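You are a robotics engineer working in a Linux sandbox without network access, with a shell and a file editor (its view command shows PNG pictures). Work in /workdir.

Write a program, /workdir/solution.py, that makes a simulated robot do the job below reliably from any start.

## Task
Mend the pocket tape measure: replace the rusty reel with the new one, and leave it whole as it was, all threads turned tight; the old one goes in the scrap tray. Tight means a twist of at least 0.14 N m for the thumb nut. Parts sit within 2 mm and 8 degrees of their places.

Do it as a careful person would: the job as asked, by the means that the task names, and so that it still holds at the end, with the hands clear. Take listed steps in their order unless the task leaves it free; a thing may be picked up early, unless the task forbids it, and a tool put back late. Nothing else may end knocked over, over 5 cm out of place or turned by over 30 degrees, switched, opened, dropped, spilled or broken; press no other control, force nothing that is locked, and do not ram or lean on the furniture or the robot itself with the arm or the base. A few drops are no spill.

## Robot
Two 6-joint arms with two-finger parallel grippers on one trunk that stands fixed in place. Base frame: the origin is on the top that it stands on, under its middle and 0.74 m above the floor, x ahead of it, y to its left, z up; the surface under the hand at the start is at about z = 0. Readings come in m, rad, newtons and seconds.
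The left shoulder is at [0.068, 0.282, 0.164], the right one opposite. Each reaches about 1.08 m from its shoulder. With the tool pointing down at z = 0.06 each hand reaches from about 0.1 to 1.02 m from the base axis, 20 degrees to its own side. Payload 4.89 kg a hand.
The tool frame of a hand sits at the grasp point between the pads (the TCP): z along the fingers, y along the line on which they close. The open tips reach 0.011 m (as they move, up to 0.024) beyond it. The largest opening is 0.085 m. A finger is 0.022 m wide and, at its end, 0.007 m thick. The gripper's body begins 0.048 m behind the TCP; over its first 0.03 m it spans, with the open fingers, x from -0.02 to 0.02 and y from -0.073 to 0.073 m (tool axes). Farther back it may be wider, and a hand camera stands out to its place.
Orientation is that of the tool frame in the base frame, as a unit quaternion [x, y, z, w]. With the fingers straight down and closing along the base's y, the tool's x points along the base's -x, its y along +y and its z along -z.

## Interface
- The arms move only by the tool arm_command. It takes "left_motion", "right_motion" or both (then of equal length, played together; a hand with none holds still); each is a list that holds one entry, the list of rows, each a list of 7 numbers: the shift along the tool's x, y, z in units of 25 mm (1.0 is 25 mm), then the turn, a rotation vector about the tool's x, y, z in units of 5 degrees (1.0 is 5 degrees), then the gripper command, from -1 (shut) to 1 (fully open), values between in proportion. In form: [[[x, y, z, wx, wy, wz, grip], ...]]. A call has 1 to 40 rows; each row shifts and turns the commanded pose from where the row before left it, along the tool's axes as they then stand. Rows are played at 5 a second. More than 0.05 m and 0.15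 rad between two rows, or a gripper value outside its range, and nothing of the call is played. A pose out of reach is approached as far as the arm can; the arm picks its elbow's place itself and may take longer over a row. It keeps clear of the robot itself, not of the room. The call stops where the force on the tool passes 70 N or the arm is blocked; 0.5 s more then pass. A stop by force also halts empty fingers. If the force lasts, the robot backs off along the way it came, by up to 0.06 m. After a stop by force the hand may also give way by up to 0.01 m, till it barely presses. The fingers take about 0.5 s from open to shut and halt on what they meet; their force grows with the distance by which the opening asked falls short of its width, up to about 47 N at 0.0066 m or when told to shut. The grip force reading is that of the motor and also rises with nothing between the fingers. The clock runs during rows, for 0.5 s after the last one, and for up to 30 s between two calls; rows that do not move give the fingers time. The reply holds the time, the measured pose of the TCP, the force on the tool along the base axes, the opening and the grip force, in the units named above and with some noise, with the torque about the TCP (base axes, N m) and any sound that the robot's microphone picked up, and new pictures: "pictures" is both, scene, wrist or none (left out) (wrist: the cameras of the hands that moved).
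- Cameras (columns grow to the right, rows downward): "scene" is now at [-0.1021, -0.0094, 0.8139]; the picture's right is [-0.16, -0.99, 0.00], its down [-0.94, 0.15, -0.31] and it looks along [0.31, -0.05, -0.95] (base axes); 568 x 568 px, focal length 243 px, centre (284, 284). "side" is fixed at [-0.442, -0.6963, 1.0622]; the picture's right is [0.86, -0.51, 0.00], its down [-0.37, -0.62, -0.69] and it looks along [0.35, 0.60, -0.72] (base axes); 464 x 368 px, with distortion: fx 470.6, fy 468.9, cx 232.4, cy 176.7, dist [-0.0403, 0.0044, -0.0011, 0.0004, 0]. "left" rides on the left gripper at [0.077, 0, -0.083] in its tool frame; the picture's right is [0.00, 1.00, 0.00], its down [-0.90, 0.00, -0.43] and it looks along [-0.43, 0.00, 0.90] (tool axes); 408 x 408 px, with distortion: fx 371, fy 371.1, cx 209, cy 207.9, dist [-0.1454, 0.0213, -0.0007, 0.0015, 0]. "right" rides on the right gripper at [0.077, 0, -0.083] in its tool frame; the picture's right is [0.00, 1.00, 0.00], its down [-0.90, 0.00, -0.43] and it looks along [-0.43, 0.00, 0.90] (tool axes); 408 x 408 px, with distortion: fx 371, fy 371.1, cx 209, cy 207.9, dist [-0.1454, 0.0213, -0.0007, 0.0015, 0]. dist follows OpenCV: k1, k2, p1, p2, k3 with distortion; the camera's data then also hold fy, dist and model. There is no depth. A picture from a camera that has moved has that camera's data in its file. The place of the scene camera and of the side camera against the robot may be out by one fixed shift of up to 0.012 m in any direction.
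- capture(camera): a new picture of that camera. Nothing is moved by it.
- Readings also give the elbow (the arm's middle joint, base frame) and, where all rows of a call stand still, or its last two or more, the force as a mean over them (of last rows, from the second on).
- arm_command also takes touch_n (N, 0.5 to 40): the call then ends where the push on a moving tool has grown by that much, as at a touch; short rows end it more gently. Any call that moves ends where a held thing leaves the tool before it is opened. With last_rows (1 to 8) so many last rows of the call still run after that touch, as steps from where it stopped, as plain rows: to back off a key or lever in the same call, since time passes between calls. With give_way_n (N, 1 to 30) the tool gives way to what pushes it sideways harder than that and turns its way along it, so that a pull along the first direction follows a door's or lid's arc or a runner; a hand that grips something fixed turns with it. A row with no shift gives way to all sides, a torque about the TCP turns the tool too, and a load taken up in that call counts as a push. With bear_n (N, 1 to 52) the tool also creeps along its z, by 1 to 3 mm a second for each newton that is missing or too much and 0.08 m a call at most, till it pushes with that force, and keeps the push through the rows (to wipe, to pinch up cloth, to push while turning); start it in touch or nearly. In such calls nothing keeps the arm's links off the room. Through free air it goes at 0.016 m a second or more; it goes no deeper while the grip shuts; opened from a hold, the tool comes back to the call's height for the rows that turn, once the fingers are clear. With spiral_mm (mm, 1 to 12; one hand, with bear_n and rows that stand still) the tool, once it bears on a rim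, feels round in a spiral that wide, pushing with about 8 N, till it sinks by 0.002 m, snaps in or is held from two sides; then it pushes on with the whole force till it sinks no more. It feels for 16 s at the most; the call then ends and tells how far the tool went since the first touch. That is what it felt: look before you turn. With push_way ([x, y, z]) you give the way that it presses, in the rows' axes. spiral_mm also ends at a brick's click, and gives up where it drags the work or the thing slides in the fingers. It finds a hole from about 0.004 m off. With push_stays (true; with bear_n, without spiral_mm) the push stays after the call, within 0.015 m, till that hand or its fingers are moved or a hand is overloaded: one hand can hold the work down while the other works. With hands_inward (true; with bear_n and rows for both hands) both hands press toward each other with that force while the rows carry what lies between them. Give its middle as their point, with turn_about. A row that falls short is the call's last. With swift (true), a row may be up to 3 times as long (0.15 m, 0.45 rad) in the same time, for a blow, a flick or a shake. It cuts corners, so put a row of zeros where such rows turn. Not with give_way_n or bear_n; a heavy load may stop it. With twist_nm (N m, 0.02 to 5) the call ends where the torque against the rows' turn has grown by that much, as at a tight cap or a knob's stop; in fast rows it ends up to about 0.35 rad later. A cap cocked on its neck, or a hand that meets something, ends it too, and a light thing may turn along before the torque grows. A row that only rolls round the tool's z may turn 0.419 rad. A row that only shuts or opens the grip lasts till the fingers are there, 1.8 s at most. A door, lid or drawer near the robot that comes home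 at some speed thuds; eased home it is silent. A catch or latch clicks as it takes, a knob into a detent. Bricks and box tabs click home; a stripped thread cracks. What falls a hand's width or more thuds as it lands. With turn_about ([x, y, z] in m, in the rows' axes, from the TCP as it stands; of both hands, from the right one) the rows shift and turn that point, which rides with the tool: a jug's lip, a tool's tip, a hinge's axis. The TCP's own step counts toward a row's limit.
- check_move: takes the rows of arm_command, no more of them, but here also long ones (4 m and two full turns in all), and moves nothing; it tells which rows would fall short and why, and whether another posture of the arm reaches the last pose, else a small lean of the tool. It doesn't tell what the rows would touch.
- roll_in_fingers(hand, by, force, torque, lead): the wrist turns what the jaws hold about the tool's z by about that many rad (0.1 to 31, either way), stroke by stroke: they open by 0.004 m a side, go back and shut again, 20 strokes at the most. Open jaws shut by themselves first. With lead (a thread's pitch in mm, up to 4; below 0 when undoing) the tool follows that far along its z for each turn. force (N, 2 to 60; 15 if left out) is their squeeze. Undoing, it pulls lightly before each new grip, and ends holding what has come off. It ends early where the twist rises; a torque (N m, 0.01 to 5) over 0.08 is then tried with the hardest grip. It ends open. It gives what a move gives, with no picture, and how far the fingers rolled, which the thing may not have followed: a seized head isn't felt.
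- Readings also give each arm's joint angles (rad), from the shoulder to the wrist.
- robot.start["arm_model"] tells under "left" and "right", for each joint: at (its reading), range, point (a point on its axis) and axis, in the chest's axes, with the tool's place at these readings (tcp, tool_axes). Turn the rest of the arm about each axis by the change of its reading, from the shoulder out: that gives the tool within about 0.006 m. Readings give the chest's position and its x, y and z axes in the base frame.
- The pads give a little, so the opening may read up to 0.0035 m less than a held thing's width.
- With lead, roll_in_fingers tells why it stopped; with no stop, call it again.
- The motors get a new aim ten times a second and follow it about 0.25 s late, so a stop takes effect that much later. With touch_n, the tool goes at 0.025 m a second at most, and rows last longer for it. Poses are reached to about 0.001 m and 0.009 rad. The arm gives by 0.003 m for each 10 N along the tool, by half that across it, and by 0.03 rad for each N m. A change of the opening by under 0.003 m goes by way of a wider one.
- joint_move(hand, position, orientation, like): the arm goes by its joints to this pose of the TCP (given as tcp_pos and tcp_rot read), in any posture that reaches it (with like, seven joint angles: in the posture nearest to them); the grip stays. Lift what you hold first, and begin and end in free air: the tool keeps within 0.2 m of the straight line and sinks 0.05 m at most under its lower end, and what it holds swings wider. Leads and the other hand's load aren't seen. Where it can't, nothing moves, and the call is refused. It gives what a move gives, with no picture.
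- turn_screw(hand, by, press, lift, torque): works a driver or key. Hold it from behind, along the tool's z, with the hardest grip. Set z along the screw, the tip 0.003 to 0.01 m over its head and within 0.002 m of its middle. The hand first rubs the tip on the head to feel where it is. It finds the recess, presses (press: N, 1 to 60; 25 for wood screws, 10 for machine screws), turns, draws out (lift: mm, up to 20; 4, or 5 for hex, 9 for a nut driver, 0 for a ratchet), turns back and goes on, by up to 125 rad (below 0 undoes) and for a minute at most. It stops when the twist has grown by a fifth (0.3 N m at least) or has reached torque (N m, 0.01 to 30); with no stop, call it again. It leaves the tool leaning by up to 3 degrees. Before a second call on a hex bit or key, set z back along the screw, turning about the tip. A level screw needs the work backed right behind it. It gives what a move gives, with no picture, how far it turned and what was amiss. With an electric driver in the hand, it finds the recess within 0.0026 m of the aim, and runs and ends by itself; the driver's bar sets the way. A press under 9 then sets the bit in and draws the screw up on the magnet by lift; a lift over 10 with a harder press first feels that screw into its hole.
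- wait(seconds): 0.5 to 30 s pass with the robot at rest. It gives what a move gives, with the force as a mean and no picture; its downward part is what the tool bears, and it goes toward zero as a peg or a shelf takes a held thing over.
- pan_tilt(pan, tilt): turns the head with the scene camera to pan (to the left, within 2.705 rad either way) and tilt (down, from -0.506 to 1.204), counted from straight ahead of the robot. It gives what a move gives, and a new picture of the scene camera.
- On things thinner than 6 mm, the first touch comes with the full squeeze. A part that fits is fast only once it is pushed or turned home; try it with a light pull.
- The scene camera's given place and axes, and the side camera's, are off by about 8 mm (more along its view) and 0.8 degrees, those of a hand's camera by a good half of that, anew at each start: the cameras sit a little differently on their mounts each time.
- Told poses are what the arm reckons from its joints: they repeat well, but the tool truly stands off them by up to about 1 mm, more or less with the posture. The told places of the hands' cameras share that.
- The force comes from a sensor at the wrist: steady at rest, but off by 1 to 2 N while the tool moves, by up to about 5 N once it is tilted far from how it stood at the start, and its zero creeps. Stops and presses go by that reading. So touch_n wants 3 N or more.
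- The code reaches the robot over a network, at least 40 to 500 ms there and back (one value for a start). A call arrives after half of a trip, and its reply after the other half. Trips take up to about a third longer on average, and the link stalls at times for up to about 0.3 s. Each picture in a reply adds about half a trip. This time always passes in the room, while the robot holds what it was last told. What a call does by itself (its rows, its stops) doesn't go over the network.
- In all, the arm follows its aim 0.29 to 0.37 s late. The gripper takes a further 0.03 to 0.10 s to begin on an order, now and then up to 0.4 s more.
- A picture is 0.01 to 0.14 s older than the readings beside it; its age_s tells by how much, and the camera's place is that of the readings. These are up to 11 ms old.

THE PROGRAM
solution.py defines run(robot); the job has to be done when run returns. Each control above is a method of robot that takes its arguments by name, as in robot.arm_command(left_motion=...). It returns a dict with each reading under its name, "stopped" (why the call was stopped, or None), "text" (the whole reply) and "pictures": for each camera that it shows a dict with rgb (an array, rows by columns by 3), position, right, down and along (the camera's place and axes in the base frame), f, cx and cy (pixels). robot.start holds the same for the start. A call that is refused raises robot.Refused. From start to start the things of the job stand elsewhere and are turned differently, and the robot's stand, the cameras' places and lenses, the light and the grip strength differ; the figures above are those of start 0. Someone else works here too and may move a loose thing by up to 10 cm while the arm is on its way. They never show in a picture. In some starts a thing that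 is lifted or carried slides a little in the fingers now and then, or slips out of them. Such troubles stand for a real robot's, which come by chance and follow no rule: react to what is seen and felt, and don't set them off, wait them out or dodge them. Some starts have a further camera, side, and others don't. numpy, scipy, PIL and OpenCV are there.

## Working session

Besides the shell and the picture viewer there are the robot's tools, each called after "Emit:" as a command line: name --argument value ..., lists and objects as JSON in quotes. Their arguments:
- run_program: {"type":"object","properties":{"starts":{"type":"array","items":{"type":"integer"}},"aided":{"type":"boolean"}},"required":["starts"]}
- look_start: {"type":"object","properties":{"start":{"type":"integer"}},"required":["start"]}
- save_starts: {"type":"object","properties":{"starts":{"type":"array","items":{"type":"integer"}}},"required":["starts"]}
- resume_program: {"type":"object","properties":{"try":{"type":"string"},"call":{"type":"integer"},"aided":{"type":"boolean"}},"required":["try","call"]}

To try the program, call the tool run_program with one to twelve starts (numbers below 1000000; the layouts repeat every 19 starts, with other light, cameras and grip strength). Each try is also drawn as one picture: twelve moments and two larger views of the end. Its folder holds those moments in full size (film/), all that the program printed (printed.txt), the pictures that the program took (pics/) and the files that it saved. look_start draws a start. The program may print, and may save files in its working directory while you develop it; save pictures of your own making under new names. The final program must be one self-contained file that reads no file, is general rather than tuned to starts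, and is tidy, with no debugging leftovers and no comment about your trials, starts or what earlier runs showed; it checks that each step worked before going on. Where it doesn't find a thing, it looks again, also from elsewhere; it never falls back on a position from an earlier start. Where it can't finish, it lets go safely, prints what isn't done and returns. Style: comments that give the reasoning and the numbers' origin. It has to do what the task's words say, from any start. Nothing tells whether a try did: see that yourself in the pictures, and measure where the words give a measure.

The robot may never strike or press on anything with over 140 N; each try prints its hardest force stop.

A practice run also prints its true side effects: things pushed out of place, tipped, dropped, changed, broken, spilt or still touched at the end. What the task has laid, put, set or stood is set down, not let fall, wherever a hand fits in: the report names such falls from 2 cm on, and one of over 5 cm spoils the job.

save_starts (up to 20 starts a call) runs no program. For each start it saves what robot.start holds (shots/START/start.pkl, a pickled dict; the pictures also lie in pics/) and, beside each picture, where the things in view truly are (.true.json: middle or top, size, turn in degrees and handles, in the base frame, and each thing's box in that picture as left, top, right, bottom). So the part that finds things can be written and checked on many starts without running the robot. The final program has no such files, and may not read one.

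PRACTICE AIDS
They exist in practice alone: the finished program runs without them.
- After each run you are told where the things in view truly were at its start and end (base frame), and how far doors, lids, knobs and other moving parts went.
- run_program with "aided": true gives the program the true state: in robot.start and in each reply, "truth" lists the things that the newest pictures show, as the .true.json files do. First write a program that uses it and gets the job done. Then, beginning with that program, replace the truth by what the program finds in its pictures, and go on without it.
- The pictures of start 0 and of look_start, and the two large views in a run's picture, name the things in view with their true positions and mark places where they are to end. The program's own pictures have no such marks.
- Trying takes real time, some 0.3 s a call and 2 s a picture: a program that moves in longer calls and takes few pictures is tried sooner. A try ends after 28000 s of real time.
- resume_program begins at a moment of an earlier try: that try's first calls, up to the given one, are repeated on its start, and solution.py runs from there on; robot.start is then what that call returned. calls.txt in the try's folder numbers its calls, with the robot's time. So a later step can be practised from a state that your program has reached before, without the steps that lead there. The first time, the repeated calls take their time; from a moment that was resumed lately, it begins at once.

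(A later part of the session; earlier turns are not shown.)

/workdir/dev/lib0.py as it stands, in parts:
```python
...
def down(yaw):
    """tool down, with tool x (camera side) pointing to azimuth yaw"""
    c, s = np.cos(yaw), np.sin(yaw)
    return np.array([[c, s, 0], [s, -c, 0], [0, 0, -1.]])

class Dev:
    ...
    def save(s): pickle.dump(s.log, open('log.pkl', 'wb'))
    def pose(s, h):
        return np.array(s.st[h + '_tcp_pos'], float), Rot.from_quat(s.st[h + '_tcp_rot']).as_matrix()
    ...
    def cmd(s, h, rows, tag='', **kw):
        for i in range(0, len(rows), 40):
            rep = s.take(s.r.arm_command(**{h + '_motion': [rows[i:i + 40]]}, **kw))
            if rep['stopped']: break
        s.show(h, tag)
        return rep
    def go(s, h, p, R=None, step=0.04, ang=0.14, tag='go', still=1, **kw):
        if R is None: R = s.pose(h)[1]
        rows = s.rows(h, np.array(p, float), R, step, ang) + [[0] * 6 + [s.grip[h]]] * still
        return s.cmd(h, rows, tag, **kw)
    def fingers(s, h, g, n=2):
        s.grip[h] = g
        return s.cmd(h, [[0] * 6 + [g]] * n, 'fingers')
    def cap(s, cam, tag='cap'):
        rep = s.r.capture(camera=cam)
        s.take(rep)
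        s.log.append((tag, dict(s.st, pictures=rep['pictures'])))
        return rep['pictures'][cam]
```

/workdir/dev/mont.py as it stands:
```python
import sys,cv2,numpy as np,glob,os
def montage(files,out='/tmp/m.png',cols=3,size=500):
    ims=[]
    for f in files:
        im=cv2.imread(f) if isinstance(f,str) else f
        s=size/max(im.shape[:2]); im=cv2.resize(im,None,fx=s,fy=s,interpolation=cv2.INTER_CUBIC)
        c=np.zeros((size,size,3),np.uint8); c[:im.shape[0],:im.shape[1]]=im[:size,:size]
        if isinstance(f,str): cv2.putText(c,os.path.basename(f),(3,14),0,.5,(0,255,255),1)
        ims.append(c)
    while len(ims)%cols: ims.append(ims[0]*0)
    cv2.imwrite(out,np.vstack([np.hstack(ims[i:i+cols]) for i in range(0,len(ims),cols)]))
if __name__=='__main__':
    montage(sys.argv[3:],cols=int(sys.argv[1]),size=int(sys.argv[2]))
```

Emit:
run_program --starts '[4,9]' --aided true

```text
start 4: the program ran to its end; ended at 67 s after 50 calls; force stops 0; side effects: tape nut is still touched; picture: runs/006_start4/film.png
truly, at the start (base frame, m): tape measure case middle [0.199, 0.024, 0.017], turned -74.0 degrees; new reel middle [0.234, 0.156, 0.009], turned -34.0 degrees; tape measure cover middle [0.199, 0.024, 0.018], turned -74.0 degrees; thumb nut middle [0.198, 0.026, 0.031], turned -74.0 degrees; scrap tray top [0.068, -0.188, 0.004], turned -103.0 degrees; pocket tape measure leaflet middle [0.411, 0.066, 0.133], turned -87.0 degrees
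truly, at the end (base frame, m): tape measure case middle [0.199, 0.025, 0.017], turned -88.0 degrees; new reel middle [0.234, 0.156, 0.009], turned -34.0 degrees; tape measure cover middle [0.199, 0.025, 0.018], turned -88.0 degrees; thumb nut middle [0.199, 0.026, 0.031], turned -85.0 degrees; rusty reel middle [0.196, 0.019, 0.012], turned -88.0 degrees; scrap tray top [0.068, -0.188, 0.004], turned -103.0 degrees; pocket tape measure leaflet middle [0.411, 0.066, 0.133], turned -87.0 degrees; refill tray middle [0.096, 0.255, 0.006], turned -109.0 degrees; scrap tray middle [0.068, -0.188, 0.013], turned -103.0 degrees
 
[37] tighten r [198.5  27.6  53.6] y-106.8 F[-1.1, -1.2, 13.1] Mz0.08 w20.0 case:-66/17  nut:-62/31 
[38] tighten r [198.4  27.7  53.5] y-109.9 F[0.2, -0.6, 13.1] Mz0.09 w20.0 case:-69/17  nut:-65/31 
[39] tighten r [198.7  27.6  53.5] y-113.0 F[0.7, -0.8, 13.1] Mz0.1 w20.0 case:-71/17  nut:-68/31 
[40] tighten r [198.3  27.5  53.5] y-115.5 F[0.7, -1.4, 12.7] Mz0.09 w20.0 case:-74/17  nut:-71/31 
[42] tighten r [198.7  27.7  53.5] y-118.7 F[-0.6, -0.2, 12.9] Mz0.1 w20.0 case:-76/17  nut:-74/31 
[43] tighten r [198.3  27.2  53.5] y-121.7 F[0.7, 0.7, 12.8] Mz0.08 w20.0 case:-79/17  nut:-77/31 
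[44] tighten r [198.7  27.2  53.5] y-124.6 F[-0.9, -0.5, 13.0] Mz0.08 w20.0 case:-82/17  nut:-80/31 
[45] tighten r [198.5  27.4  53.4] y-127.8 F[1.6, -0.7, 12.9] Mz0.12 w20.0 case:-85/17  nut:-82/31 
[47] tighten r [198.8  27.6  53.4] y-130.8 F[-0.1, 0.0, 12.5] Mz0.09 w20.0 case:-87/17  nut:-85/31 
[48] tighten r [198.5  27.6  53.4] y-133.8 F[1.5, 1.5, 11.9] Mz0.09 w20.0 case:-90/17  nut:-88/31 
[49] tighten r [198.8  27.8  53.4] y-136.7 F[-0.8, -0.2, 15.1] Mz0.1 w20.0 case:-93/17  nut:-91/31 
[50] tighten r [198.7  27.4  53.4] y-139.8 F[1.1, -1.2, 12.6] Mz0.08 w20.0 case:-95/17  nut:-94/31 
[52] tighten r [198.2  27.6  53.3] y-142.8 F[0.5, -0.2, 12.8] Mz0.08 w20.0 case:-98/17  nut:-97/31 
[53] tighten r [198.6  27.7  53.3] y-145.8 F[-0.7, -0.3, 13.0] Mz0.09 w20.0 case:-101/17  nut:-100/31 
[54] tighten r [198.3  27.2  53.2] y-148.9 F[-1.0, 0.0, 12.9] Mz0.07 w20.0 case:-103/17  nut:-102/31 
[55] tighten r [198.9  27.4  53.2] y-151.8 F[-0.2, -0.3, 12.6] Mz0.08 w20.0 case:-106/17  nut:-105/31 
[57] tighten r [198.4  27.6  53.2] y-154.8 F[0.3, -0.5, 12.6] Mz0.1 w20.0 case:-109/17  nut:-108/31 
[58] undo r [198.7  27.6  53.2] y-152.6 F[-1.3, -0.2, 12.8] Mz-0.09 w20.0 case:-107/17  nut:-106/31 
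[59] undo r [198.6  27.9  53.2] y-149.4 F[1.0, -0.3, 12.5] Mz-0.09 w20.0 case:-104/17  nut:-103/31 
[60] undo r [198.6  26.9  53.4] y-146.2 F[-1.3, 0.5, 12.6] Mz-0.08 w20.0 case:-101/17  nut:-100/31 
[62] undo r [198.5  27.   53.3] y-143.2 F[1.4, -0.8, 12.6] Mz-0.1 w20.0 case:-98/17  nut:-97/31 
[63] undo r [198.7  27.3  53.3] y-140.2 F[1.5, -1.1, 15.2] Mz-0.14 w20.0 case:-96/17  nut:-94/31 
[64] undo r [198.8  27.7  53.3] y-137.3 F[-0.8, 0.3, 12.8] Mz-0.06 w20.0 case:-93/17  nut:-91/31 
[66] undo r [198.7  27.6  53.3] y-134.4 F[1.4, -0.3, 12.7] Mz-0.09 w20.0 case:-91/17  nut:-88/31 
[67] undo r [198.7  27.2  53.2] y-131.3 F[-0.3, 0.9, 12.1] Mz-0.08 w20.0 case:-88/17  nut:-85/31

start 9: the program ran to its end; ended at 51 s after 40 calls; force stops 0; side effects: tape cover is still touched; tape nut is still touched; picture: runs/006_start9/film.png
truly, at the start (base frame, m): tape measure case middle [0.185, -0.008, 0.017], turned -136.0 degrees; new reel middle [0.235, 0.107, 0.009], turned -138.0 degrees; tape measure cover middle [0.185, -0.008, 0.018], turned -136.0 degrees; thumb nut middle [0.186, -0.007, 0.031], turned -136.0 degrees; scrap tray top [0.177, -0.176, 0.004], turned -64.0 degrees; pocket tape measure leaflet middle [0.436, 0.001, 0.133], turned -93.0 degrees
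truly, at the end (base frame, m): tape measure case middle [0.187, -0.003, 0.016], turned 166.0 degrees; new reel middle [0.235, 0.107, 0.009], turned -138.0 degrees; tape measure cover middle [0.187, -0.003, 0.018], turned 166.0 degrees; thumb nut middle [0.188, -0.003, 0.031], turned 143.0 degrees; rusty reel middle [0.181, 0.002, 0.012], turned 166.0 degrees; scrap tray top [0.177, -0.176, 0.004], turned -64.0 degrees; scrap tray middle [0.177, -0.176, 0.013], turned -64.0 degrees; pocket tape measure leaflet middle [0.436, 0.001, 0.133], turned -93.0 degrees; refill tray middle [0.161, 0.254, 0.006], turned -93.0 degrees
.2  -3.7  49.1] y-52.5 F[0.4, -2.0, 50.2] Mz0.2 w20.0 case:-129/16  nut:-97/31 
[25] tighten r [188.3  -3.6  49.1] y-57.6 F[0.0, -2.4, 49.7] Mz0.18 w20.0 case:-130/16  nut:-102/31 
[26] tighten r [188.2  -3.2  49. ] y-62.5 F[0.0, -2.6, 50.1] Mz0.19 w20.0 case:-130/16  nut:-107/31 
[27] tighten r [188.2  -3.2  49. ] y-67.4 F[0.1, -2.5, 50.6] Mz0.21 w20.0 case:-131/16  nut:-112/31 
[28] tighten r [188.2  -3.3  49. ] y-72.2 F[1.4, 0.4, 49.1] Mz0.23 w20.0 case:-132/16  nut:-117/31 
[30] tighten r [188.2  -3.3  49. ] y-77.2 F[0.0, -2.3, 49.9] Mz0.28 w20.0 case:-133/16  nut:-122/31 
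[31] tighten r [188.3  -3.2  49. ] y-82.3 F[0.1, -2.2, 50.0] Mz0.26 w20.0 case:-135/16  nut:-127/31 
[32] tighten r [188.2  -3.4  49. ] y-87.1 F[0.6, 0.0, 49.8] Mz0.27 w20.0 case:-136/16  nut:-132/31 
[33] tighten r [188.3  -3.4  49. ] y-92.1 F[-0.4, -2.1, 49.3] Mz0.27 w20.0 case:-138/16  nut:-137/31 
[34] tighten r [188.3  -3.3  49. ] y-97.3 F[0.2, -2.4, 50.2] Mz0.26 w20.0 case:-139/16  nut:-142/31 
[35] tighten r [188.4  -3.3  48.9] y-102.2 F[-0.3, -1.9, 49.4] Mz0.27 w20.0 case:-141/16  nut:-147/31 
[36] tighten r [188.6  -3.4  48.9] y-107.2 F[0.0, -1.6, 49.8] Mz0.31 w20.0 case:-143/16  nut:-152/31 
[37] tighten r [188.6  -3.4  48.9] y-112.0 F[0.7, -2.1, 49.7] Mz0.31 w20.0 case:-146/16  nut:-157/31 
[38] tighten r [188.6  -3.4  48.9] y-117.1 F[1.3, 0.1, 49.5] Mz0.34 w20.0 case:-149/16  nut:-162/31 
[40] tighten r [188.9  -3.6  48.9] y-122.4 F[1.1, 0.2, 49.0] Mz0.37 w20.0 case:-151/16  nut:-167/31 
[41] tighten r [188.9  -3.5  48.9] y-127.2 F[0.4, -3.1, 49.7] Mz0.31 w20.0 case:-154/16  nut:-172/31 
[42] tighten r [188.8  -3.7  48.9] y-132.0 F[1.2, -0.2, 49.3] Mz0.29 w20.0 case:-157/16  nut:-177/31 
[43] tighten r [188.9  -3.4  48.9] y-137.2 F[-1.9, -2.5, 52.8] Mz0.3 w20.0 case:-160/16  nut:178/31 
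[44] tighten r [188.8  -3.3  48.9] y-141.9 F[0.4, -0.3, 49.3] Mz0.31 w20.0 case:-164/16  nut:173/31 
[45] tighten r [189.   -3.5  48.8] y-147.1 F[0.6, 0.3, 48.7] Mz0.34 w20.0 case:-169/16  nut:168/31 
[46] tighten r [189.1  -3.5  48.8] y-152.2 F[0.1, 0.0, 49.5] Mz0.33 w20.0 case:-174/16  nut:163/31 
[47] tighten r [189.1  -3.4  48.8] y-157.2 F[0.2, 0.0, 49.0] Mz0.4 w20.0 case:-179/16  nut:158/31 
[48] tighten r [189.4  -3.5  48.8] y-162.2 F[1.0, -0.3, 49.1] Mz0.29 w20.0 case:176/16  nut:153/31 
[50] tighten r [189.   -3.5  48.8] y-167.0 F[-0.4, 0.6, 48.4] Mz0.3 w20.0 case:171/16  nut:149/31 
[51] tighten r [189.1  -3.3  48.8] y-172.3 F[0.5, 0.7, 51.7] Mz0.33 w20.0 case:166/16  nut:143/31
```

```bash
cd /workdir/runs/; for r in $(ls | tail -2); do echo $r; cut -c1-200 $r/printed.txt | tail -n +5 | head -22; done
```

```text
006_start4
[11] fingers r [197.9  26.6  54.1] y-119.0 F[-0.2, -0.5, 1.0] Mz-0.01 w20.0 case:-74/17  nut:-74/31 
[12] bear r [198.   26.8  54. ] y-119.0 F[-1.8, -2.7, 13.7] Mz0.01 w20.0 case:-74/17  nut:-74/31 
[14] undo r [198.3  26.9  54. ] y-116.1 F[-1.3, -0.4, 12.9] Mz-0.1 w20.0 case:-71/17  nut:-71/31 
[15] undo r [198.6  27.1  54. ] y-113.3 F[0.9, -0.3, 12.8] Mz-0.1 w20.0 case:-69/17  nut:-69/31 
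[16] undo r [198.8  27.4  54. ] y-110.2 F[0.0, 0.5, 12.9] Mz-0.08 w20.0 case:-66/17  nut:-65/31 
[17] undo r [198.6  27.7  53.7] y-107.2 F[0.5, -0.6, 13.2] Mz-0.09 w20.0 case:-64/17  nut:-63/31 
[18] undo r [198.4  27.5  53.7] y-104.3 F[1.3, 1.0, 12.4] Mz-0.09 w20.0 case:-62/17  nut:-60/31 
[20] undo r [198.5  27.5  53.7] y-101.2 F[-1.4, -0.3, 13.2] Mz-0.07 w20.0 case:-61/17  nut:-57/31 
[21] undo r [198.4  27.4  53.7] y-98.2 F[0.2, -0.9, 13.0] Mz-0.08 w20.0 case:-61/17  nut:-54/31 
[22] undo r [198.5  27.5  53.7] y-95.5 F[-1.7, -0.4, 13.4] Mz-0.06 w20.0 case:-61/17  nut:-51/31 
[23] undo r [198.6  27.6  53.7] y-92.3 F[-1.8, 0.0, 13.4] Mz-0.06 w20.0 case:-60/17  nut:-48/31 
[25] undo r [198.5  27.6  53.7] y-89.2 F[1.0, -0.9, 13.0] Mz-0.05 w20.0 case:-60/17  nut:-45/31 
[26] undo r [198.5  27.6  53.7] y-86.1 F[-1.7, -0.4, 13.5] Mz-0.05 w20.0 case:-60/17  nut:-42/31 
[27] undo r [198.6  27.6  53.7] y-83.4 F[-1.4, -0.7, 13.4] Mz-0.04 w20.0 case:-60/17  nut:-39/31 
[28] tighten r [198.5  27.5  53.7] y-86.0 F[1.4, 1.5, 12.2] Mz0.05 w20.0 case:-60/17  nut:-42/31 
[29] tighten r [198.5  27.5  53.7] y-88.9 F[1.5, -1.0, 12.9] Mz0.04 w20.0 case:-60/17  nut:-45/31 
[31] tighten r [198.6  27.5  53.7] y-91.8 F[-1.1, -0.5, 13.4] Mz0.06 w20.0 case:-60/17  nut:-47/31 
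[32] tighten r [198.6  27.6  53.7] y-94.8 F[1.3, -0.9, 12.7] Mz0.06 w20.0 case:-61/17  nut:-50/31 
[33] tighten r [198.5  27.5  53.6] y-97.9 F[1.7, -0.8, 12.9] Mz0.06 w20.0 case:-61/17  nut:-53/31 
[34] tighten r [198.6  27.6  53.6] y-100.9 F[-1.1, -0.2, 13.0] Mz0.09 w20.0 case:-62/17  nut:-56/31 
[36] tighten r [198.3  27.6  53.6] y-104.0 F[-0.2, -0.8, 12.8] Mz0.07 w20.0 case:-64/17  nut:-59/31 
[37] tighten r [198.5  27.6  53.6] y-106.8 F[-1.1, -1.2, 13.1] Mz0.08 w20.0 case:-66/17  nut:-62/31 
006_start9
[11] fingers r [186.   -7.2  54.3] y-90.8 F[-0.3, -0.4, -0.4] Mz-0.01 w20.0 case:-136/17  nut:-136/31 
[13] bear r [186.7  -6.1  49.2] y-90.8 F[-2.9, -4.9, 32.1] Mz0.03 w20.0 case:-136/16  nut:-136/31 
[14] undo r [187.3  -5.6  49.2] y-85.4 F[-4.0, -6.8, 44.0] Mz-0.17 w20.0 case:-134/16  nut:-130/31 
[15] undo r [187.6  -5.1  49.2] y-79.3 F[-2.0, -6.6, 49.7] Mz-0.18 w20.0 case:-133/16  nut:-124/31 
[16] undo r [187.7  -4.4  49.2] y-73.2 F[-1.1, -4.4, 48.4] Mz-0.15 w20.0 case:-132/16  nut:-118/31 
[17] undo r [188.   -4.1  49.2] y-67.6 F[-3.4, -3.3, 51.2] Mz-0.14 w20.0 case:-131/16  nut:-112/31 
[18] undo r [188.   -3.9  49.2] y-61.3 F[0.1, -1.9, 47.2] Mz-0.17 w20.0 case:-130/16  nut:-106/31 
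[20] undo r [188.   -4.1  49.2] y-55.2 F[-0.6, -2.4, 50.5] Mz-0.18 w20.0 case:-129/16  nut:-100/31 
[21] undo r [188.2  -4.1  49.2] y-49.5 F[-2.9, -0.9, 49.8] Mz-0.16 w20.0 case:-129/16  nut:-94/31 
[22] undo r [188.2  -3.9  49.2] y-43.2 F[-0.1, -2.1, 50.3] Mz-0.16 w20.0 case:-128/16  nut:-88/31 
[23] tighten r [188.2  -3.8  49.2] y-47.6 F[0.6, -2.4, 50.2] Mz0.16 w20.0 case:-128/16  nut:-92/31 
[24] tighten r [188.2  -3.7  49.1] y-52.5 F[0.4, -2.0, 50.2] Mz0.2 w20.0 case:-129/16  nut:-97/31 
[25] tighten r [188.3  -3.6  49.1] y-57.6 F[0.0, -2.4, 49.7] Mz0.18 w20.0 case:-130/16  nut:-102/31 
[26] tighten r [188.2  -3.2  49. ] y-62.5 F[0.0, -2.6, 50.1] Mz0.19 w20.0 case:-130/16  nut:-107/31 
[27] tighten r [188.2  -3.2  49. ] y-67.4 F[0.1, -2.5, 50.6] Mz0.21 w20.0 case:-131/16  nut:-112/31 
[28] tighten r [188.2  -3.3  49. ] y-72.2 F[1.4, 0.4, 49.1] Mz0.23 w20.0 case:-132/16  nut:-117/31 
[30] tighten r [188.2  -3.3  49. ] y-77.2 F[0.0, -2.3, 49.9] Mz0.28 w20.0 case:-133/16  nut:-122/31 
[31] tighten r [188.3  -3.2  49. ] y-82.3 F[0.1, -2.2, 50.0] Mz0.26 w20.0 case:-135/16  nut:-127/31 
[32] tighten r [188.2  -3.4  49. ] y-87.1 F[0.6, 0.0, 49.8] Mz0.27 w20.0 case:-136/16  nut:-132/31 
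[33] tighten r [188.3  -3.4  49. ] y-92.1 F[-0.4, -2.1, 49.3] Mz0.27 w20.0 case:-138/16  nut:-137/31 
[34] tighten r [188.3  -3.3  49. ] y-97.3 F[0.2, -2.4, 50.2] Mz0.26 w20.0 case:-139/16  nut:-142/31 
[35] tighten r [188.4  -3.3  48.9] y-102.2 F[-0.3, -1.9, 49.4] Mz0.27 w20.0 case:-141/16  nut:-147/31 
```

```bash
cd /workdir/dev; tail -3 ../runs/005_start9/calls.txt; cat > e5.py <<'E'
def run(robot):
    d = Dev(robot)
    h = 'right'
    d.grip[h] = -1
    n = np.array([0.1865, -0.007])
    z = 0.0555
    for k in range(6):
        d.fingers(h, -0.3, 1)
        d.go(h, [n[0], n[1], z], still=0)
        d.cmd(h, [[0]*5+[4.5, -0.3]]*12, 'back')
        d.fingers(h, -1, 1)
        d.cmd(h, [[0]*5+[-4.5,-1]]*12, 'undo', bear_n=5)
        z += 0.0006
        p, R = d.pose(h)
        print(d.st['text'].split('\n')[-1])
        if d.truth['thumb nut']['centre'][2] > 0.0385: break
    d.cap(h)
    p, R = d.pose(h)
    d.go(h, p + [0, 0, 0.012], step=0.004); d.cap(h)
    d.go(h, p + [0, 0, 0.03], step=0.01); d.cap(h)
    d.save()
E
cat lib0.py e5.py > ../solution.py
```

```text
41 82.0 s arm_command
42 86.0 s arm_command
43 86.2 s capture
```

Emit:
resume_program --try "005_start9" --call 42 --aided true

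```text
start 9: the program ran to its end; ended at 157 s after 35 calls; force stops 0; side effects: tape nut is still touched; picture: runs/007_start9/film.png
truly, at the start (base frame, m): tape measure case middle [0.185, -0.008, 0.017], turned -136.0 degrees; new reel middle [0.235, 0.107, 0.009], turned -138.0 degrees; tape measure cover middle [0.185, -0.008, 0.018], turned -136.0 degrees; thumb nut middle [0.186, -0.007, 0.031], turned -136.0 degrees; scrap tray top [0.177, -0.176, 0.004], turned -64.0 degrees; pocket tape measure leaflet middle [0.436, 0.001, 0.133], turned -93.0 degrees
truly, at the end (base frame, m): tape measure case middle [0.186, -0.009, 0.017], turned -87.0 degrees; new reel middle [0.235, 0.107, 0.009], turned -138.0 degrees; tape measure cover middle [0.186, -0.009, 0.018], turned -87.0 degrees; thumb nut middle [0.186, -0.008, 0.067], turned 43.0 degrees; rusty reel middle [0.184, -0.015, 0.012], turned -85.0 degrees; scrap tray top [0.177, -0.176, 0.004], turned -64.0 degrees; scrap tray middle [0.177, -0.176, 0.013], turned -64.0 degrees; pocket tape measure leaflet middle [0.436, 0.001, 0.133], turned -93.0 degrees; refill tray middle [0.161, 0.254, 0.006], turned -93.0 degrees
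17  nut:134/37 
[104] fingers r [186.4  -7.6  54.8] y110.2 F[0.6, -0.4, -0.2] Mz-0.02 w18.3 case:-91/17  nut:134/37 
[108] undo r [186.   -7.4  55.1] y20.0 F[-0.5, -1.6, 6.1] Mz-0.01 w18.3 case:-90/17  nut:44/37 
head pan, tilt: [-0.415, 1.201]
[110] fingers r [186.   -7.4  55.1] y20.1 F[0.0, -0.3, 0.0] Mz-0.02 w29.6 case:-90/17  nut:44/37 
[111] go r [187.1  -6.8  55.2] y20.1 F[-0.3, 0.3, 0.1] Mz0.0 w29.6 case:-90/17  nut:44/37 
[114] back r [186.9  -6.9  55.1] y110.4 F[0.5, 0.5, 0.0] Mz-0.01 w29.6 case:-90/17  nut:44/37 
[116] fingers r [187.   -6.8  55.2] y110.4 F[0.2, 0.5, 0.5] Mz-0.01 w18.3 case:-90/17  nut:44/37 
[119] undo r [187.2  -6.8  55.2] y20.4 F[0.7, 0.7, 4.8] Mz-0.01 w18.3 case:-90/17  nut:-46/37 
head pan, tilt: [-0.415, 1.201]
[121] fingers r [187.2  -6.8  55.2] y20.6 F[-0.1, -0.4, 0.2] Mz-0.01 w29.6 case:-90/17  nut:-46/37 
[122] go r [186.1  -7.3  55.1] y20.6 F[0.3, -0.3, 0.3] Mz-0.01 w29.6 case:-90/17  nut:-46/37 
[125] back r [186.2  -7.4  54.9] y110.2 F[-0.3, -0.5, 0.1] Mz-0.03 w29.6 case:-90/17  nut:-46/37 
[127] fingers r [186.2  -7.3  55. ] y110.4 F[-0.2, -0.3, 0.0] Mz-0.02 w18.3 case:-90/17  nut:-47/37 
[130] undo r [185.8  -6.6  54.9] y20.1 F[-0.8, -1.8, 5.6] Mz-0.03 w18.3 case:-90/17  nut:-137/37 
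head pan, tilt: [-0.415, 1.201]
[132] fingers r [185.8  -6.6  54.9] y20.0 F[0.3, -0.8, -0.3] Mz-0.01 w29.6 case:-90/17  nut:-137/37 
[133] go r [186.5  -7.1  55.7] y20.0 F[-0.3, -0.3, 0.2] Mz-0.01 w29.6 case:-90/17  nut:-137/37 
[137] back r [186.4  -7.6  55.7] y110.2 F[0.9, 0.3, -0.2] Mz-0.02 w29.6 case:-90/17  nut:-137/37 
[138] fingers r [186.4  -7.5  55.6] y110.2 F[0.3, -0.3, -0.1] Mz0.01 w18.3 case:-90/17  nut:-138/37 
[142] undo r [186.9  -7.   55.5] y20.1 F[0.5, -0.9, 4.7] Mz-0.02 w18.3 case:-87/17  nut:132/37 
head pan, tilt: [-0.415, 1.201]
[143] fingers r [186.9  -7.   55.6] y20.1 F[0.6, 0.4, -0.5] Mz-0.03 w29.6 case:-87/17  nut:132/37 
[144] go r [186.8  -7.9  56.5] y20.1 F[0.2, 0.0, -0.7] Mz0.0 w29.6 case:-87/17  nut:132/37 
[148] back r [186.3  -7.8  56.3] y110.2 F[0.6, 0.4, 0.1] Mz0.0 w29.6 case:-87/17  nut:132/37 
[149] fingers r [186.3  -7.8  56.5] y110.2 F[-0.1, 0.0, 1.1] Mz-0.02 w18.3 case:-87/17  nut:133/37 
[153] undo r [186.2  -7.4  56.4] y20.5 F[-1.8, -1.0, 6.5] Mz-0.03 w18.3 case:-87/17  nut:43/37 
head pan, tilt: [-0.415, 1.201]
[155] go r [186.3  -7.3  66.6] y20.6 F[1.0, -0.3, -0.6] Mz-0.03 w18.3 case:-87/17  nut:43/47 
[157] go r [185.8  -8.   86.1] y20.6 F[0.3, -0.2, -0.7] Mz0.0 w18.3 case:-87/17  nut:43/67
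```

```bash
cd /workdir/dev; tail -3 ../runs/007_start9/calls.txt; cat > e6.py <<'E'
def run(robot):
    d = Dev(robot)
    d.watch = ['tape measure case', 'tape measure cover', 'rusty reel', 'thumb nut']
    h = 'right'
    d.grip[h] = -1
    n = np.array([0.1855, -0.0075])
    D = lambda y: down(np.radians(y))
    def views(z=0.07, ys=(-42, -132, 138)):
        for y in ys:
            d.go(h, [n[0], n[1], z], D(y), ang=0.14); d.cap(h, 'view')
    d.go(h, [0.27, -0.07, 0.08], D(-42))
    d.go(h, [0.27, -0.07, 0.032])
    d.go(h, [0.27, -0.07, 0.022], touch_n=3, step=0.002)
    d.fingers(h, -0.3)
    d.go(h, [0.27, -0.07, 0.08]); d.cap(h, 'nut')
    d.grip[h] = 1
    views(ys=(-42, -132))
    d.grip[h] = 0.75
    d.go(h, [n[0], n[1], 0.035], step=0.01)
    d.fingers(h, -1); d.cap(h, 'hold cover')
    d.go(h, [n[0], n[1], 0.045], step=0.002)
    d.go(h, [n[0], n[1], 0.08], step=0.01); d.cap(h, 'hold cover')
    d.go(h, [0.11, -0.06, 0.08]); d.cap(h, 'hold cover')
    d.go(h, [0.11, -0.06, 0.03])
    d.go(h, [0.11, -0.06, 0.018], touch_n=3, step=0.002)
    d.fingers(h, 0.75)
    d.go(h, [0.11, -0.06, 0.08]); d.cap(h, 'cover')
    d.grip[h] = 1
    views()
    d.go(h, [n[0], n[1], 0.07], D(-132))
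    d.grip[h] = 0.5
    d.go(h, [n[0], n[1], 0.0375], step=0.01)
    d.fingers(h, -1); d.cap(h, 'hold reel')
    d.go(h, [n[0], n[1], 0.05], step=0.002)
    d.go(h, [n[0], n[1], 0.09], step=0.01); d.cap(h, 'hold reel')
    d.go(h, [0.177, -0.176, 0.09])
    d.go(h, [0.177, -0.176, 0.045])
    d.go(h, [0.177, -0.176, 0.03], touch_n=3, step=0.002)
    d.fingers(h, 0.5)
    d.go(h, [0.177, -0.176, 0.09]); d.cap(h, 'tray')
    d.grip[h] = 1
    views(ys=(138, -132, -42, 48))
    n = np.array([0.24, 0.112])
    views(ys=(-42, -132, 138))
    d.save()
E
cat lib0.py e6.py > ../solution.py
```

```text
75 155.4 s capture
76 157.0 s arm_command
77 157.2 s capture
```

Emit:
resume_program --try "007_start9" --call 76 --aided true

```text
start 9: the program ran to its end; ended at 252 s after 56 calls; force stops 0; side effects: none; picture: runs/008_start9/film.png
truly, at the start (base frame, m): tape measure case middle [0.185, -0.008, 0.017], turned -136.0 degrees; new reel middle [0.235, 0.107, 0.009], turned -138.0 degrees; tape measure cover middle [0.185, -0.008, 0.018], turned -136.0 degrees; thumb nut middle [0.186, -0.007, 0.031], turned -136.0 degrees; scrap tray top [0.177, -0.176, 0.004], turned -64.0 degrees; pocket tape measure leaflet middle [0.436, 0.001, 0.133], turned -93.0 degrees
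truly, at the end (base frame, m): tape measure case middle [0.186, -0.008, 0.017], turned -87.0 degrees; new reel middle [0.235, 0.107, 0.009], turned -138.0 degrees; tape measure cover middle [0.022, -0.087, 0.007], turned -89.0 degrees; thumb nut middle [0.271, -0.07, 0.006], turned -20.0 degrees; rusty reel middle [0.175, -0.183, 0.013], turned -86.0 degrees; scrap tray top [0.177, -0.176, 0.004], turned -64.0 degrees; refill tray middle [0.161, 0.254, 0.006], turned -93.0 degrees; pocket tape measure leaflet middle [0.436, 0.001, 0.133], turned -93.0 degrees; scrap tray middle [0.177, -0.176, 0.013], turned -64.0 degrees
 -7.8  69. ] y-41.9 F[0.3, 0.0, -0.4] Mz-0.03 w85.3 case:-87/17 over:-87/7 reel:-85/12  nut:-20/6 
[198] go r [185.5  -7.9  70.3] y-131.7 F[0.2, -0.3, -0.8] Mz-0.02 w85.3 case:-87/17 over:-87/7 reel:-85/12  nut:-20/6 
[202] go r [185.6  -8.   70. ] y137.7 F[0.5, 0.4, 0.1] Mz0.02 w85.3 case:-87/17 over:-87/7 reel:-85/12  nut:-20/6 
[206] go r [185.3  -8.   69.8] y-132.1 F[-0.3, 0.3, -0.4] Mz-0.01 w85.3 case:-87/17 over:-87/7 reel:-85/12  nut:-20/6 
[208] go r [185.8  -7.7  37.3] y-132.1 F[0.9, -0.5, 0.3] Mz0.02 w64.4 case:-87/17 over:-87/7 reel:-85/12  nut:-20/6 
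[210] fingers r [185.8  -7.7  37.5] y-132.1 F[0.2, -0.3, 0.1] Mz0.0 w44.4 case:-87/17 over:-87/7 reel:-85/12  nut:-20/6 
[213] go r [186.   -7.2  50.3] y-132.1 F[0.1, 0.0, -0.5] Mz0.0 w44.4 case:-87/17 over:-87/7 reel:-85/25  nut:-20/6 
[215] go r [184.9  -7.   90.4] y-132.1 F[0.2, 0.1, -1.2] Mz-0.01 w44.4 case:-87/17 over:-87/7 reel:-85/65  nut:-20/6 
[218] go r [ 177.5 -175.7   90. ] y-132.1 F[0.4, 0.7, -0.4] Mz0.0 w44.4 case:-87/17 over:-87/7 reel:-85/64  nut:-20/6 
[219] go r [ 177.2 -176.9   44.9] y-132.1 F[0.6, -0.2, 0.4] Mz0.0 w44.4 case:-87/17 over:-87/7 reel:-85/19  nut:-20/6 
[221] go r [ 177.8 -175.7   38.8] y-132.1 F[0.8, 0.1, 0.3] Mz0.0 w44.4 case:-87/17 over:-87/7 reel:-85/13  nut:-20/6 stopped in row 6 (right hand): the force on the tool changed by as much as was asked; the commanded pose now lies on the row's line, as far along as the tool got
[222] fingers r [ 177.8 -175.7   38.8] y-132.1 F[0.2, -0.1, 0.1] Mz0.0 w64.4 case:-87/17 over:-87/7 reel:-86/13  nut:-20/6 
[224] go r [ 176.4 -176.7   90.3] y-132.1 F[0.6, 0.4, -0.2] Mz-0.03 w64.4 case:-87/17 over:-87/7 reel:-86/13  nut:-20/6 
[228] go r [184.7  -7.3  68.9] y138.2 F[0.4, -0.3, 0.8] Mz0.0 w85.3 case:-87/17 over:-89/7 reel:-86/13  nut:-20/6 
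[232] go r [185.6  -7.7  70.6] y-132.0 F[0.9, 0.1, -0.2] Mz0.0 w85.3 case:-87/17 over:-89/7 reel:-86/13  nut:-20/6 
[236] go r [185.6  -7.7  69.5] y-41.9 F[0.4, 0.0, -0.2] Mz-0.01 w85.3 case:-87/17 over:-89/7 reel:-86/13  nut:-20/6 
[240] go r [185.7  -7.4  69.5] y48.1 F[0.4, 0.4, 0.0] Mz-0.02 w85.3 case:-87/17 over:-89/7 reel:-86/13  nut:-20/6 
[243] go r [240.1 112.1  70.7] y-41.9 F[0.3, -0.2, -0.5] Mz0.01 w85.3 case:-87/17 over:-89/7 reel:-86/13  nut:-20/6 
[247] go r [240.2 112.2  69.8] y-131.8 F[0.0, -0.2, -0.2] Mz0.0 w85.3 case:-87/17 over:-89/7 reel:-86/13  nut:-20/6 
[251] go r [240.1 112.2  69.5] y138.2 F[0.5, 0.5, -0.2] Mz-0.01 w85.3 case:-87/17 over:-89/7 reel:-86/13  nut:-20/6
```

```bash
cd /workdir/dev; head -21 ../runs/008_start9/printed.txt | cut -c1-150; ls ../runs/008_start9/pics/*.png | xargs -n1 basename | tr '\n' ' '; python3 mont.py 5 380 $(ls ../runs/008_start9/pics/*right.png | tail -20)
```

```text
[160] go r [269.7 -70.4  80. ] y-42.3 F[0.4, 0.4, 0.0] Mz-0.01 w18.3 case:-87/17 over:-87/18  nut:-20/61 
[161] go r [270.1 -70.   32.1] y-42.3 F[0.5, 0.0, 0.1] Mz-0.01 w18.3 case:-87/17 over:-87/18  nut:-20/13 
[163] go r [270.1 -69.7  25.3] y-42.3 F[0.5, 0.1, 0.5] Mz-0.01 w18.3 case:-87/17 over:-87/18  nut:-20/6 stopped in row 6 (right hand): the force on th
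[165] fingers r [270.1 -69.7  25.3] y-42.3 F[0.5, -0.4, 0.0] Mz-0.01 w29.6 case:-87/17 over:-87/18  nut:-20/6 
[166] go r [270.  -70.3  79.8] y-42.3 F[0.5, 0.0, -0.6] Mz-0.01 w29.6 case:-87/17 over:-87/18  nut:-20/6 
[169] go r [185.5  -7.3  70.5] y-41.9 F[0.4, 0.0, 0.0] Mz-0.01 w85.3 case:-87/17 over:-87/18  nut:-20/6 
[172] go r [185.5  -7.8  70.1] y-132.2 F[0.2, 0.1, -0.6] Mz0.01 w85.3 case:-87/17 over:-87/18 reel:-85/12  nut:-20/6 
[175] go r [185.6  -7.4  35. ] y-132.1 F[0.8, 0.0, -0.1] Mz0.0 w74.5 case:-87/17 over:-87/18 reel:-85/12  nut:-20/6 
[177] fingers r [185.6  -7.3  35.4] y-132.1 F[0.6, -0.2, 0.3] Mz0.0 w57.7 case:-87/17 over:-87/18 reel:-85/12  nut:-20/6 
[180] go r [185.5  -7.6  45. ] y-132.1 F[0.4, -0.4, -1.0] Mz-0.01 w57.7 case:-87/17 over:-87/28 reel:-85/12  nut:-20/6 
[182] go r [185.5  -7.9  79.9] y-132.1 F[0.5, 0.2, -0.9] Mz-0.03 w57.7 case:-87/17 over:-87/63 reel:-85/12  nut:-20/6 
[184] go r [110.3 -60.1  79.5] y-132.1 F[0.6, 0.0, -0.6] Mz-0.02 w57.7 case:-87/17 over:-87/63 reel:-85/12  nut:-20/6 
[186] go r [109.8 -60.1  30.3] y-132.1 F[0.2, 0.1, -0.6] Mz0.01 w57.7 case:-87/17 over:-87/13 reel:-85/12  nut:-20/6 
[187] go r [109.9 -59.9  24.4] y-132.1 F[0.6, -0.1, 0.6] Mz0.0 w57.7 case:-87/17 over:-87/7 reel:-85/12  nut:-20/6 stopped in row 6 (right hand): the 
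[189] fingers r [109.8 -59.9  24.4] y-132.1 F[0.2, 0.1, -0.2] Mz0.0 w74.8 case:-87/17 over:-87/7 reel:-85/12  nut:-20/6 
[190] go r [110.  -59.7  80.3] y-132.1 F[0.4, 0.2, -0.4] Mz-0.01 w74.8 case:-87/17 over:-87/7 reel:-85/12  nut:-20/6 
[194] go r [185.7  -7.8  69. ] y-41.9 F[0.3, 0.0, -0.4] Mz-0.03 w85.3 case:-87/17 over:-87/7 reel:-85/12  nut:-20/6 
[198] go r [185.5  -7.9  70.3] y-131.7 F[0.2, -0.3, -0.8] Mz-0.02 w85.3 case:-87/17 over:-87/7 reel:-85/12  nut:-20/6 
[202] go r [185.6  -8.   70. ] y137.7 F[0.5, 0.4, 0.1] Mz0.02 w85.3 case:-87/17 over:-87/7 reel:-85/12  nut:-20/6 
[206] go r [185.3  -8.   69.8] y-132.1 F[-0.3, 0.3, -0.4] Mz-0.01 w85.3 case:-87/17 over:-87/7 reel:-85/12  nut:-20/6 
[208] go r [185.8  -7.7  37.3] y-132.1 F[0.9, -0.5, 0.3] Mz0.02 w64.4 case:-87/17 over:-87/7 reel:-85/12  nut:-20/6 
109_right.png 111_right.png 114_right.png 117_right.png 120_right.png 123_right.png 128_right.png 131_right.png 133_right.png 135_right.png 140_right.png 143_right.png 150_right.png 152_right.png 155_right.png 157_right.png 159_right.png 161_right.png 164_right.png 166_right.png 
```

View /tmp/m.png

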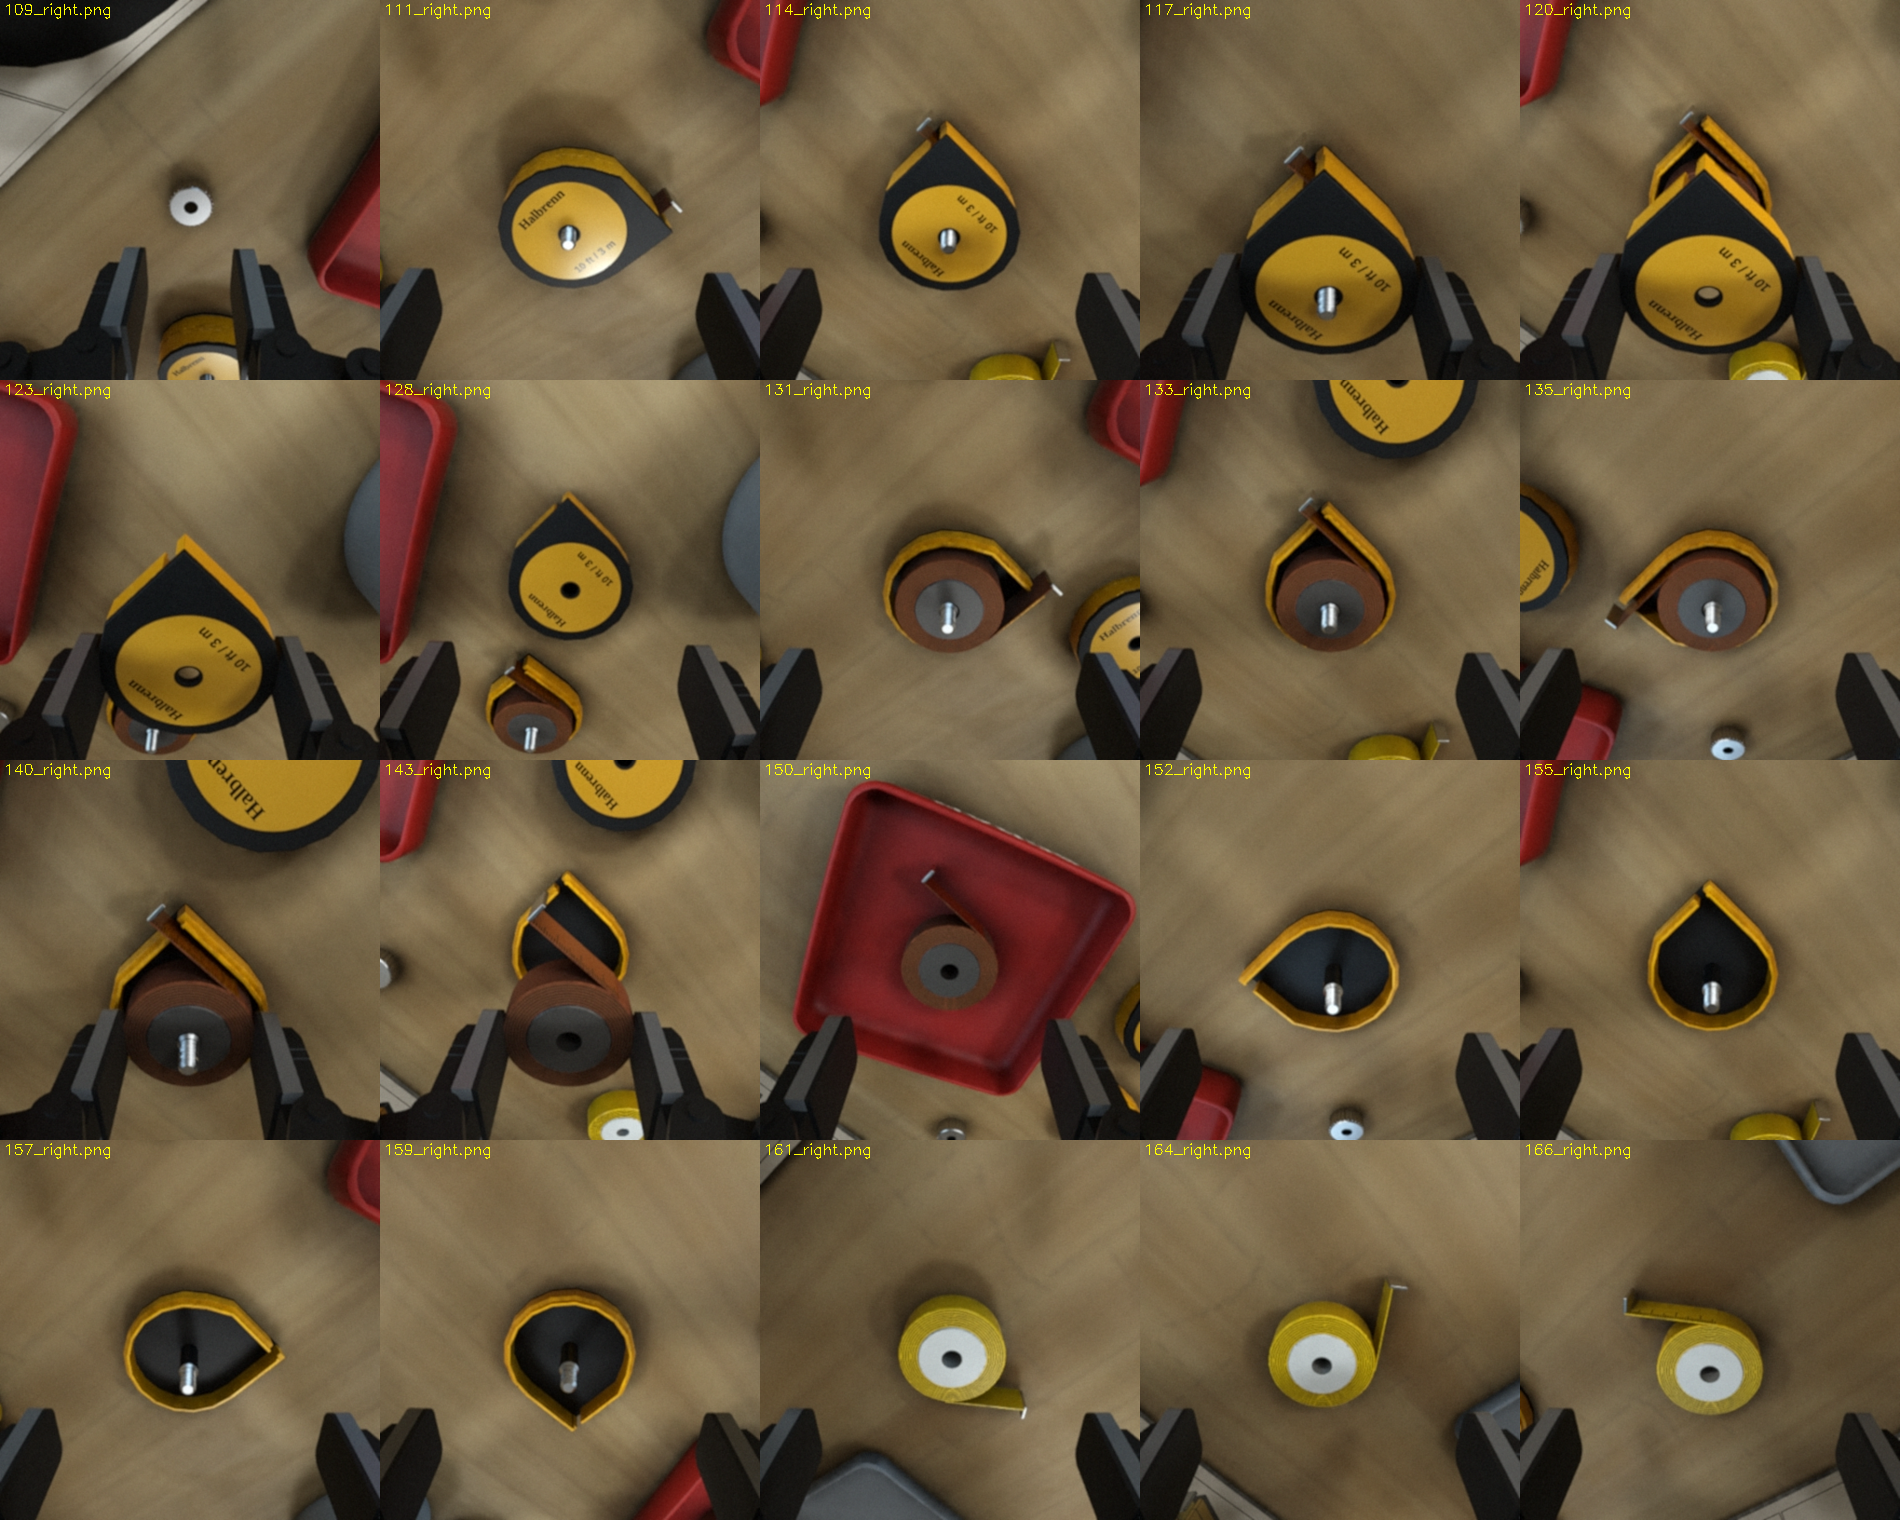

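```bash
cd /workdir/dev; cat > cam0.py <<'E'
import numpy as np, cv2, pickle
def KD(p):
    return np.array([[p['f'],0,p['cx']],[0,p.get('fy',p['f']),p['cy']],[0,0,1.]]), np.array(p.get('dist',np.zeros(5)),float)
def proj(p,X):
    X=np.atleast_2d(X).astype(float); R=np.array([p['right'],p['down'],p['along']]); K,D=KD(p)
    return cv2.projectPoints((X-p['position'])@R.T,np.zeros(3),np.zeros(3),K,D)[0][:,0]
def ortho(p,c,z,half=0.045,res=0.0001,yaw=0):
    g=np.arange(-half,half,res); u,v=np.meshgrid(g,-g); cs,sn=np.cos(yaw),np.sin(yaw)
    X=np.stack([c[0]+cs*u-sn*v,c[1]+sn*u+cs*v,np.full_like(u,z)],-1)
    R=np.array([p['right'],p['down'],p['along']]); Y=(X-p['position'])@R.T
    x,y=Y[...,0]/Y[...,2],Y[...,1]/Y[...,2]; K,D=KD(p); r2=x*x+y*y; k=1+D[0]*r2+D[1]*r2*r2
    xd=x*k+2*D[2]*x*y+D[3]*(r2+2*x*x); yd=y*k+D[2]*(r2+2*y*y)+2*D[3]*x*y
    return cv2.remap(p['rgb'],(K[0,0]*xd+K[0,2]).astype('f4'),(K[1,1]*yd+K[1,2]).astype('f4'),cv2.INTER_CUBIC)
E
cat > /tmp/m.py <<'E'
import sys; sys.path.insert(0,'/workdir/dev')
from cam0 import *; from mont import montage
ims=[]
def circ(c,r): t=np.linspace(0,6.3,40); return np.c_[c[0]+r*np.cos(t),c[1]+r*np.sin(t),0*t+c[2]]
for i,cam in [(6,'scene'),(2,'scene'),(16,'scene'),(3,'side'),(6,'side'),(13,'scene')]:
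    p=pickle.load(open(f'/workdir/shots/{i}/start.pkl','rb'))['pictures'][cam]
    S=3; im=cv2.resize(p['rgb'][...,::-1],None,fx=S,fy=S,interpolation=cv2.INTER_CUBIC)
    im=(255*(im/255.)**.6).astype('u1')
    def L(X,col=(0,255,0)): cv2.polylines(im,[((proj(p,X)+.5)*S).astype('i4')],False,col,1)
    L(circ([0,0,0],.05)); L(circ([0,0,.05],.05))
    L(np.array([[.055,.025,.11],[.055,-.025,.11],[-.11,-.025,.11],[-.11,.025,.11],[.055,.025,.11]]),(0,255,255))
    L(np.array([[0,0,.11],[-.15,0,.8]]),(0,0,255))
    c=((proj(p,[0,0,.1])[0])*S).astype(int); W=400 if cam=='scene' else 300
    im=cv2.copyMakeBorder(im,W,W,W,W,0)[c[1]:c[1]+2*W,c[0]:c[0]+2*W]; ims.append(im)
montage(ims,cols=3,size=600)
E
python3 /tmp/m.py
```

```text
(no output)
```

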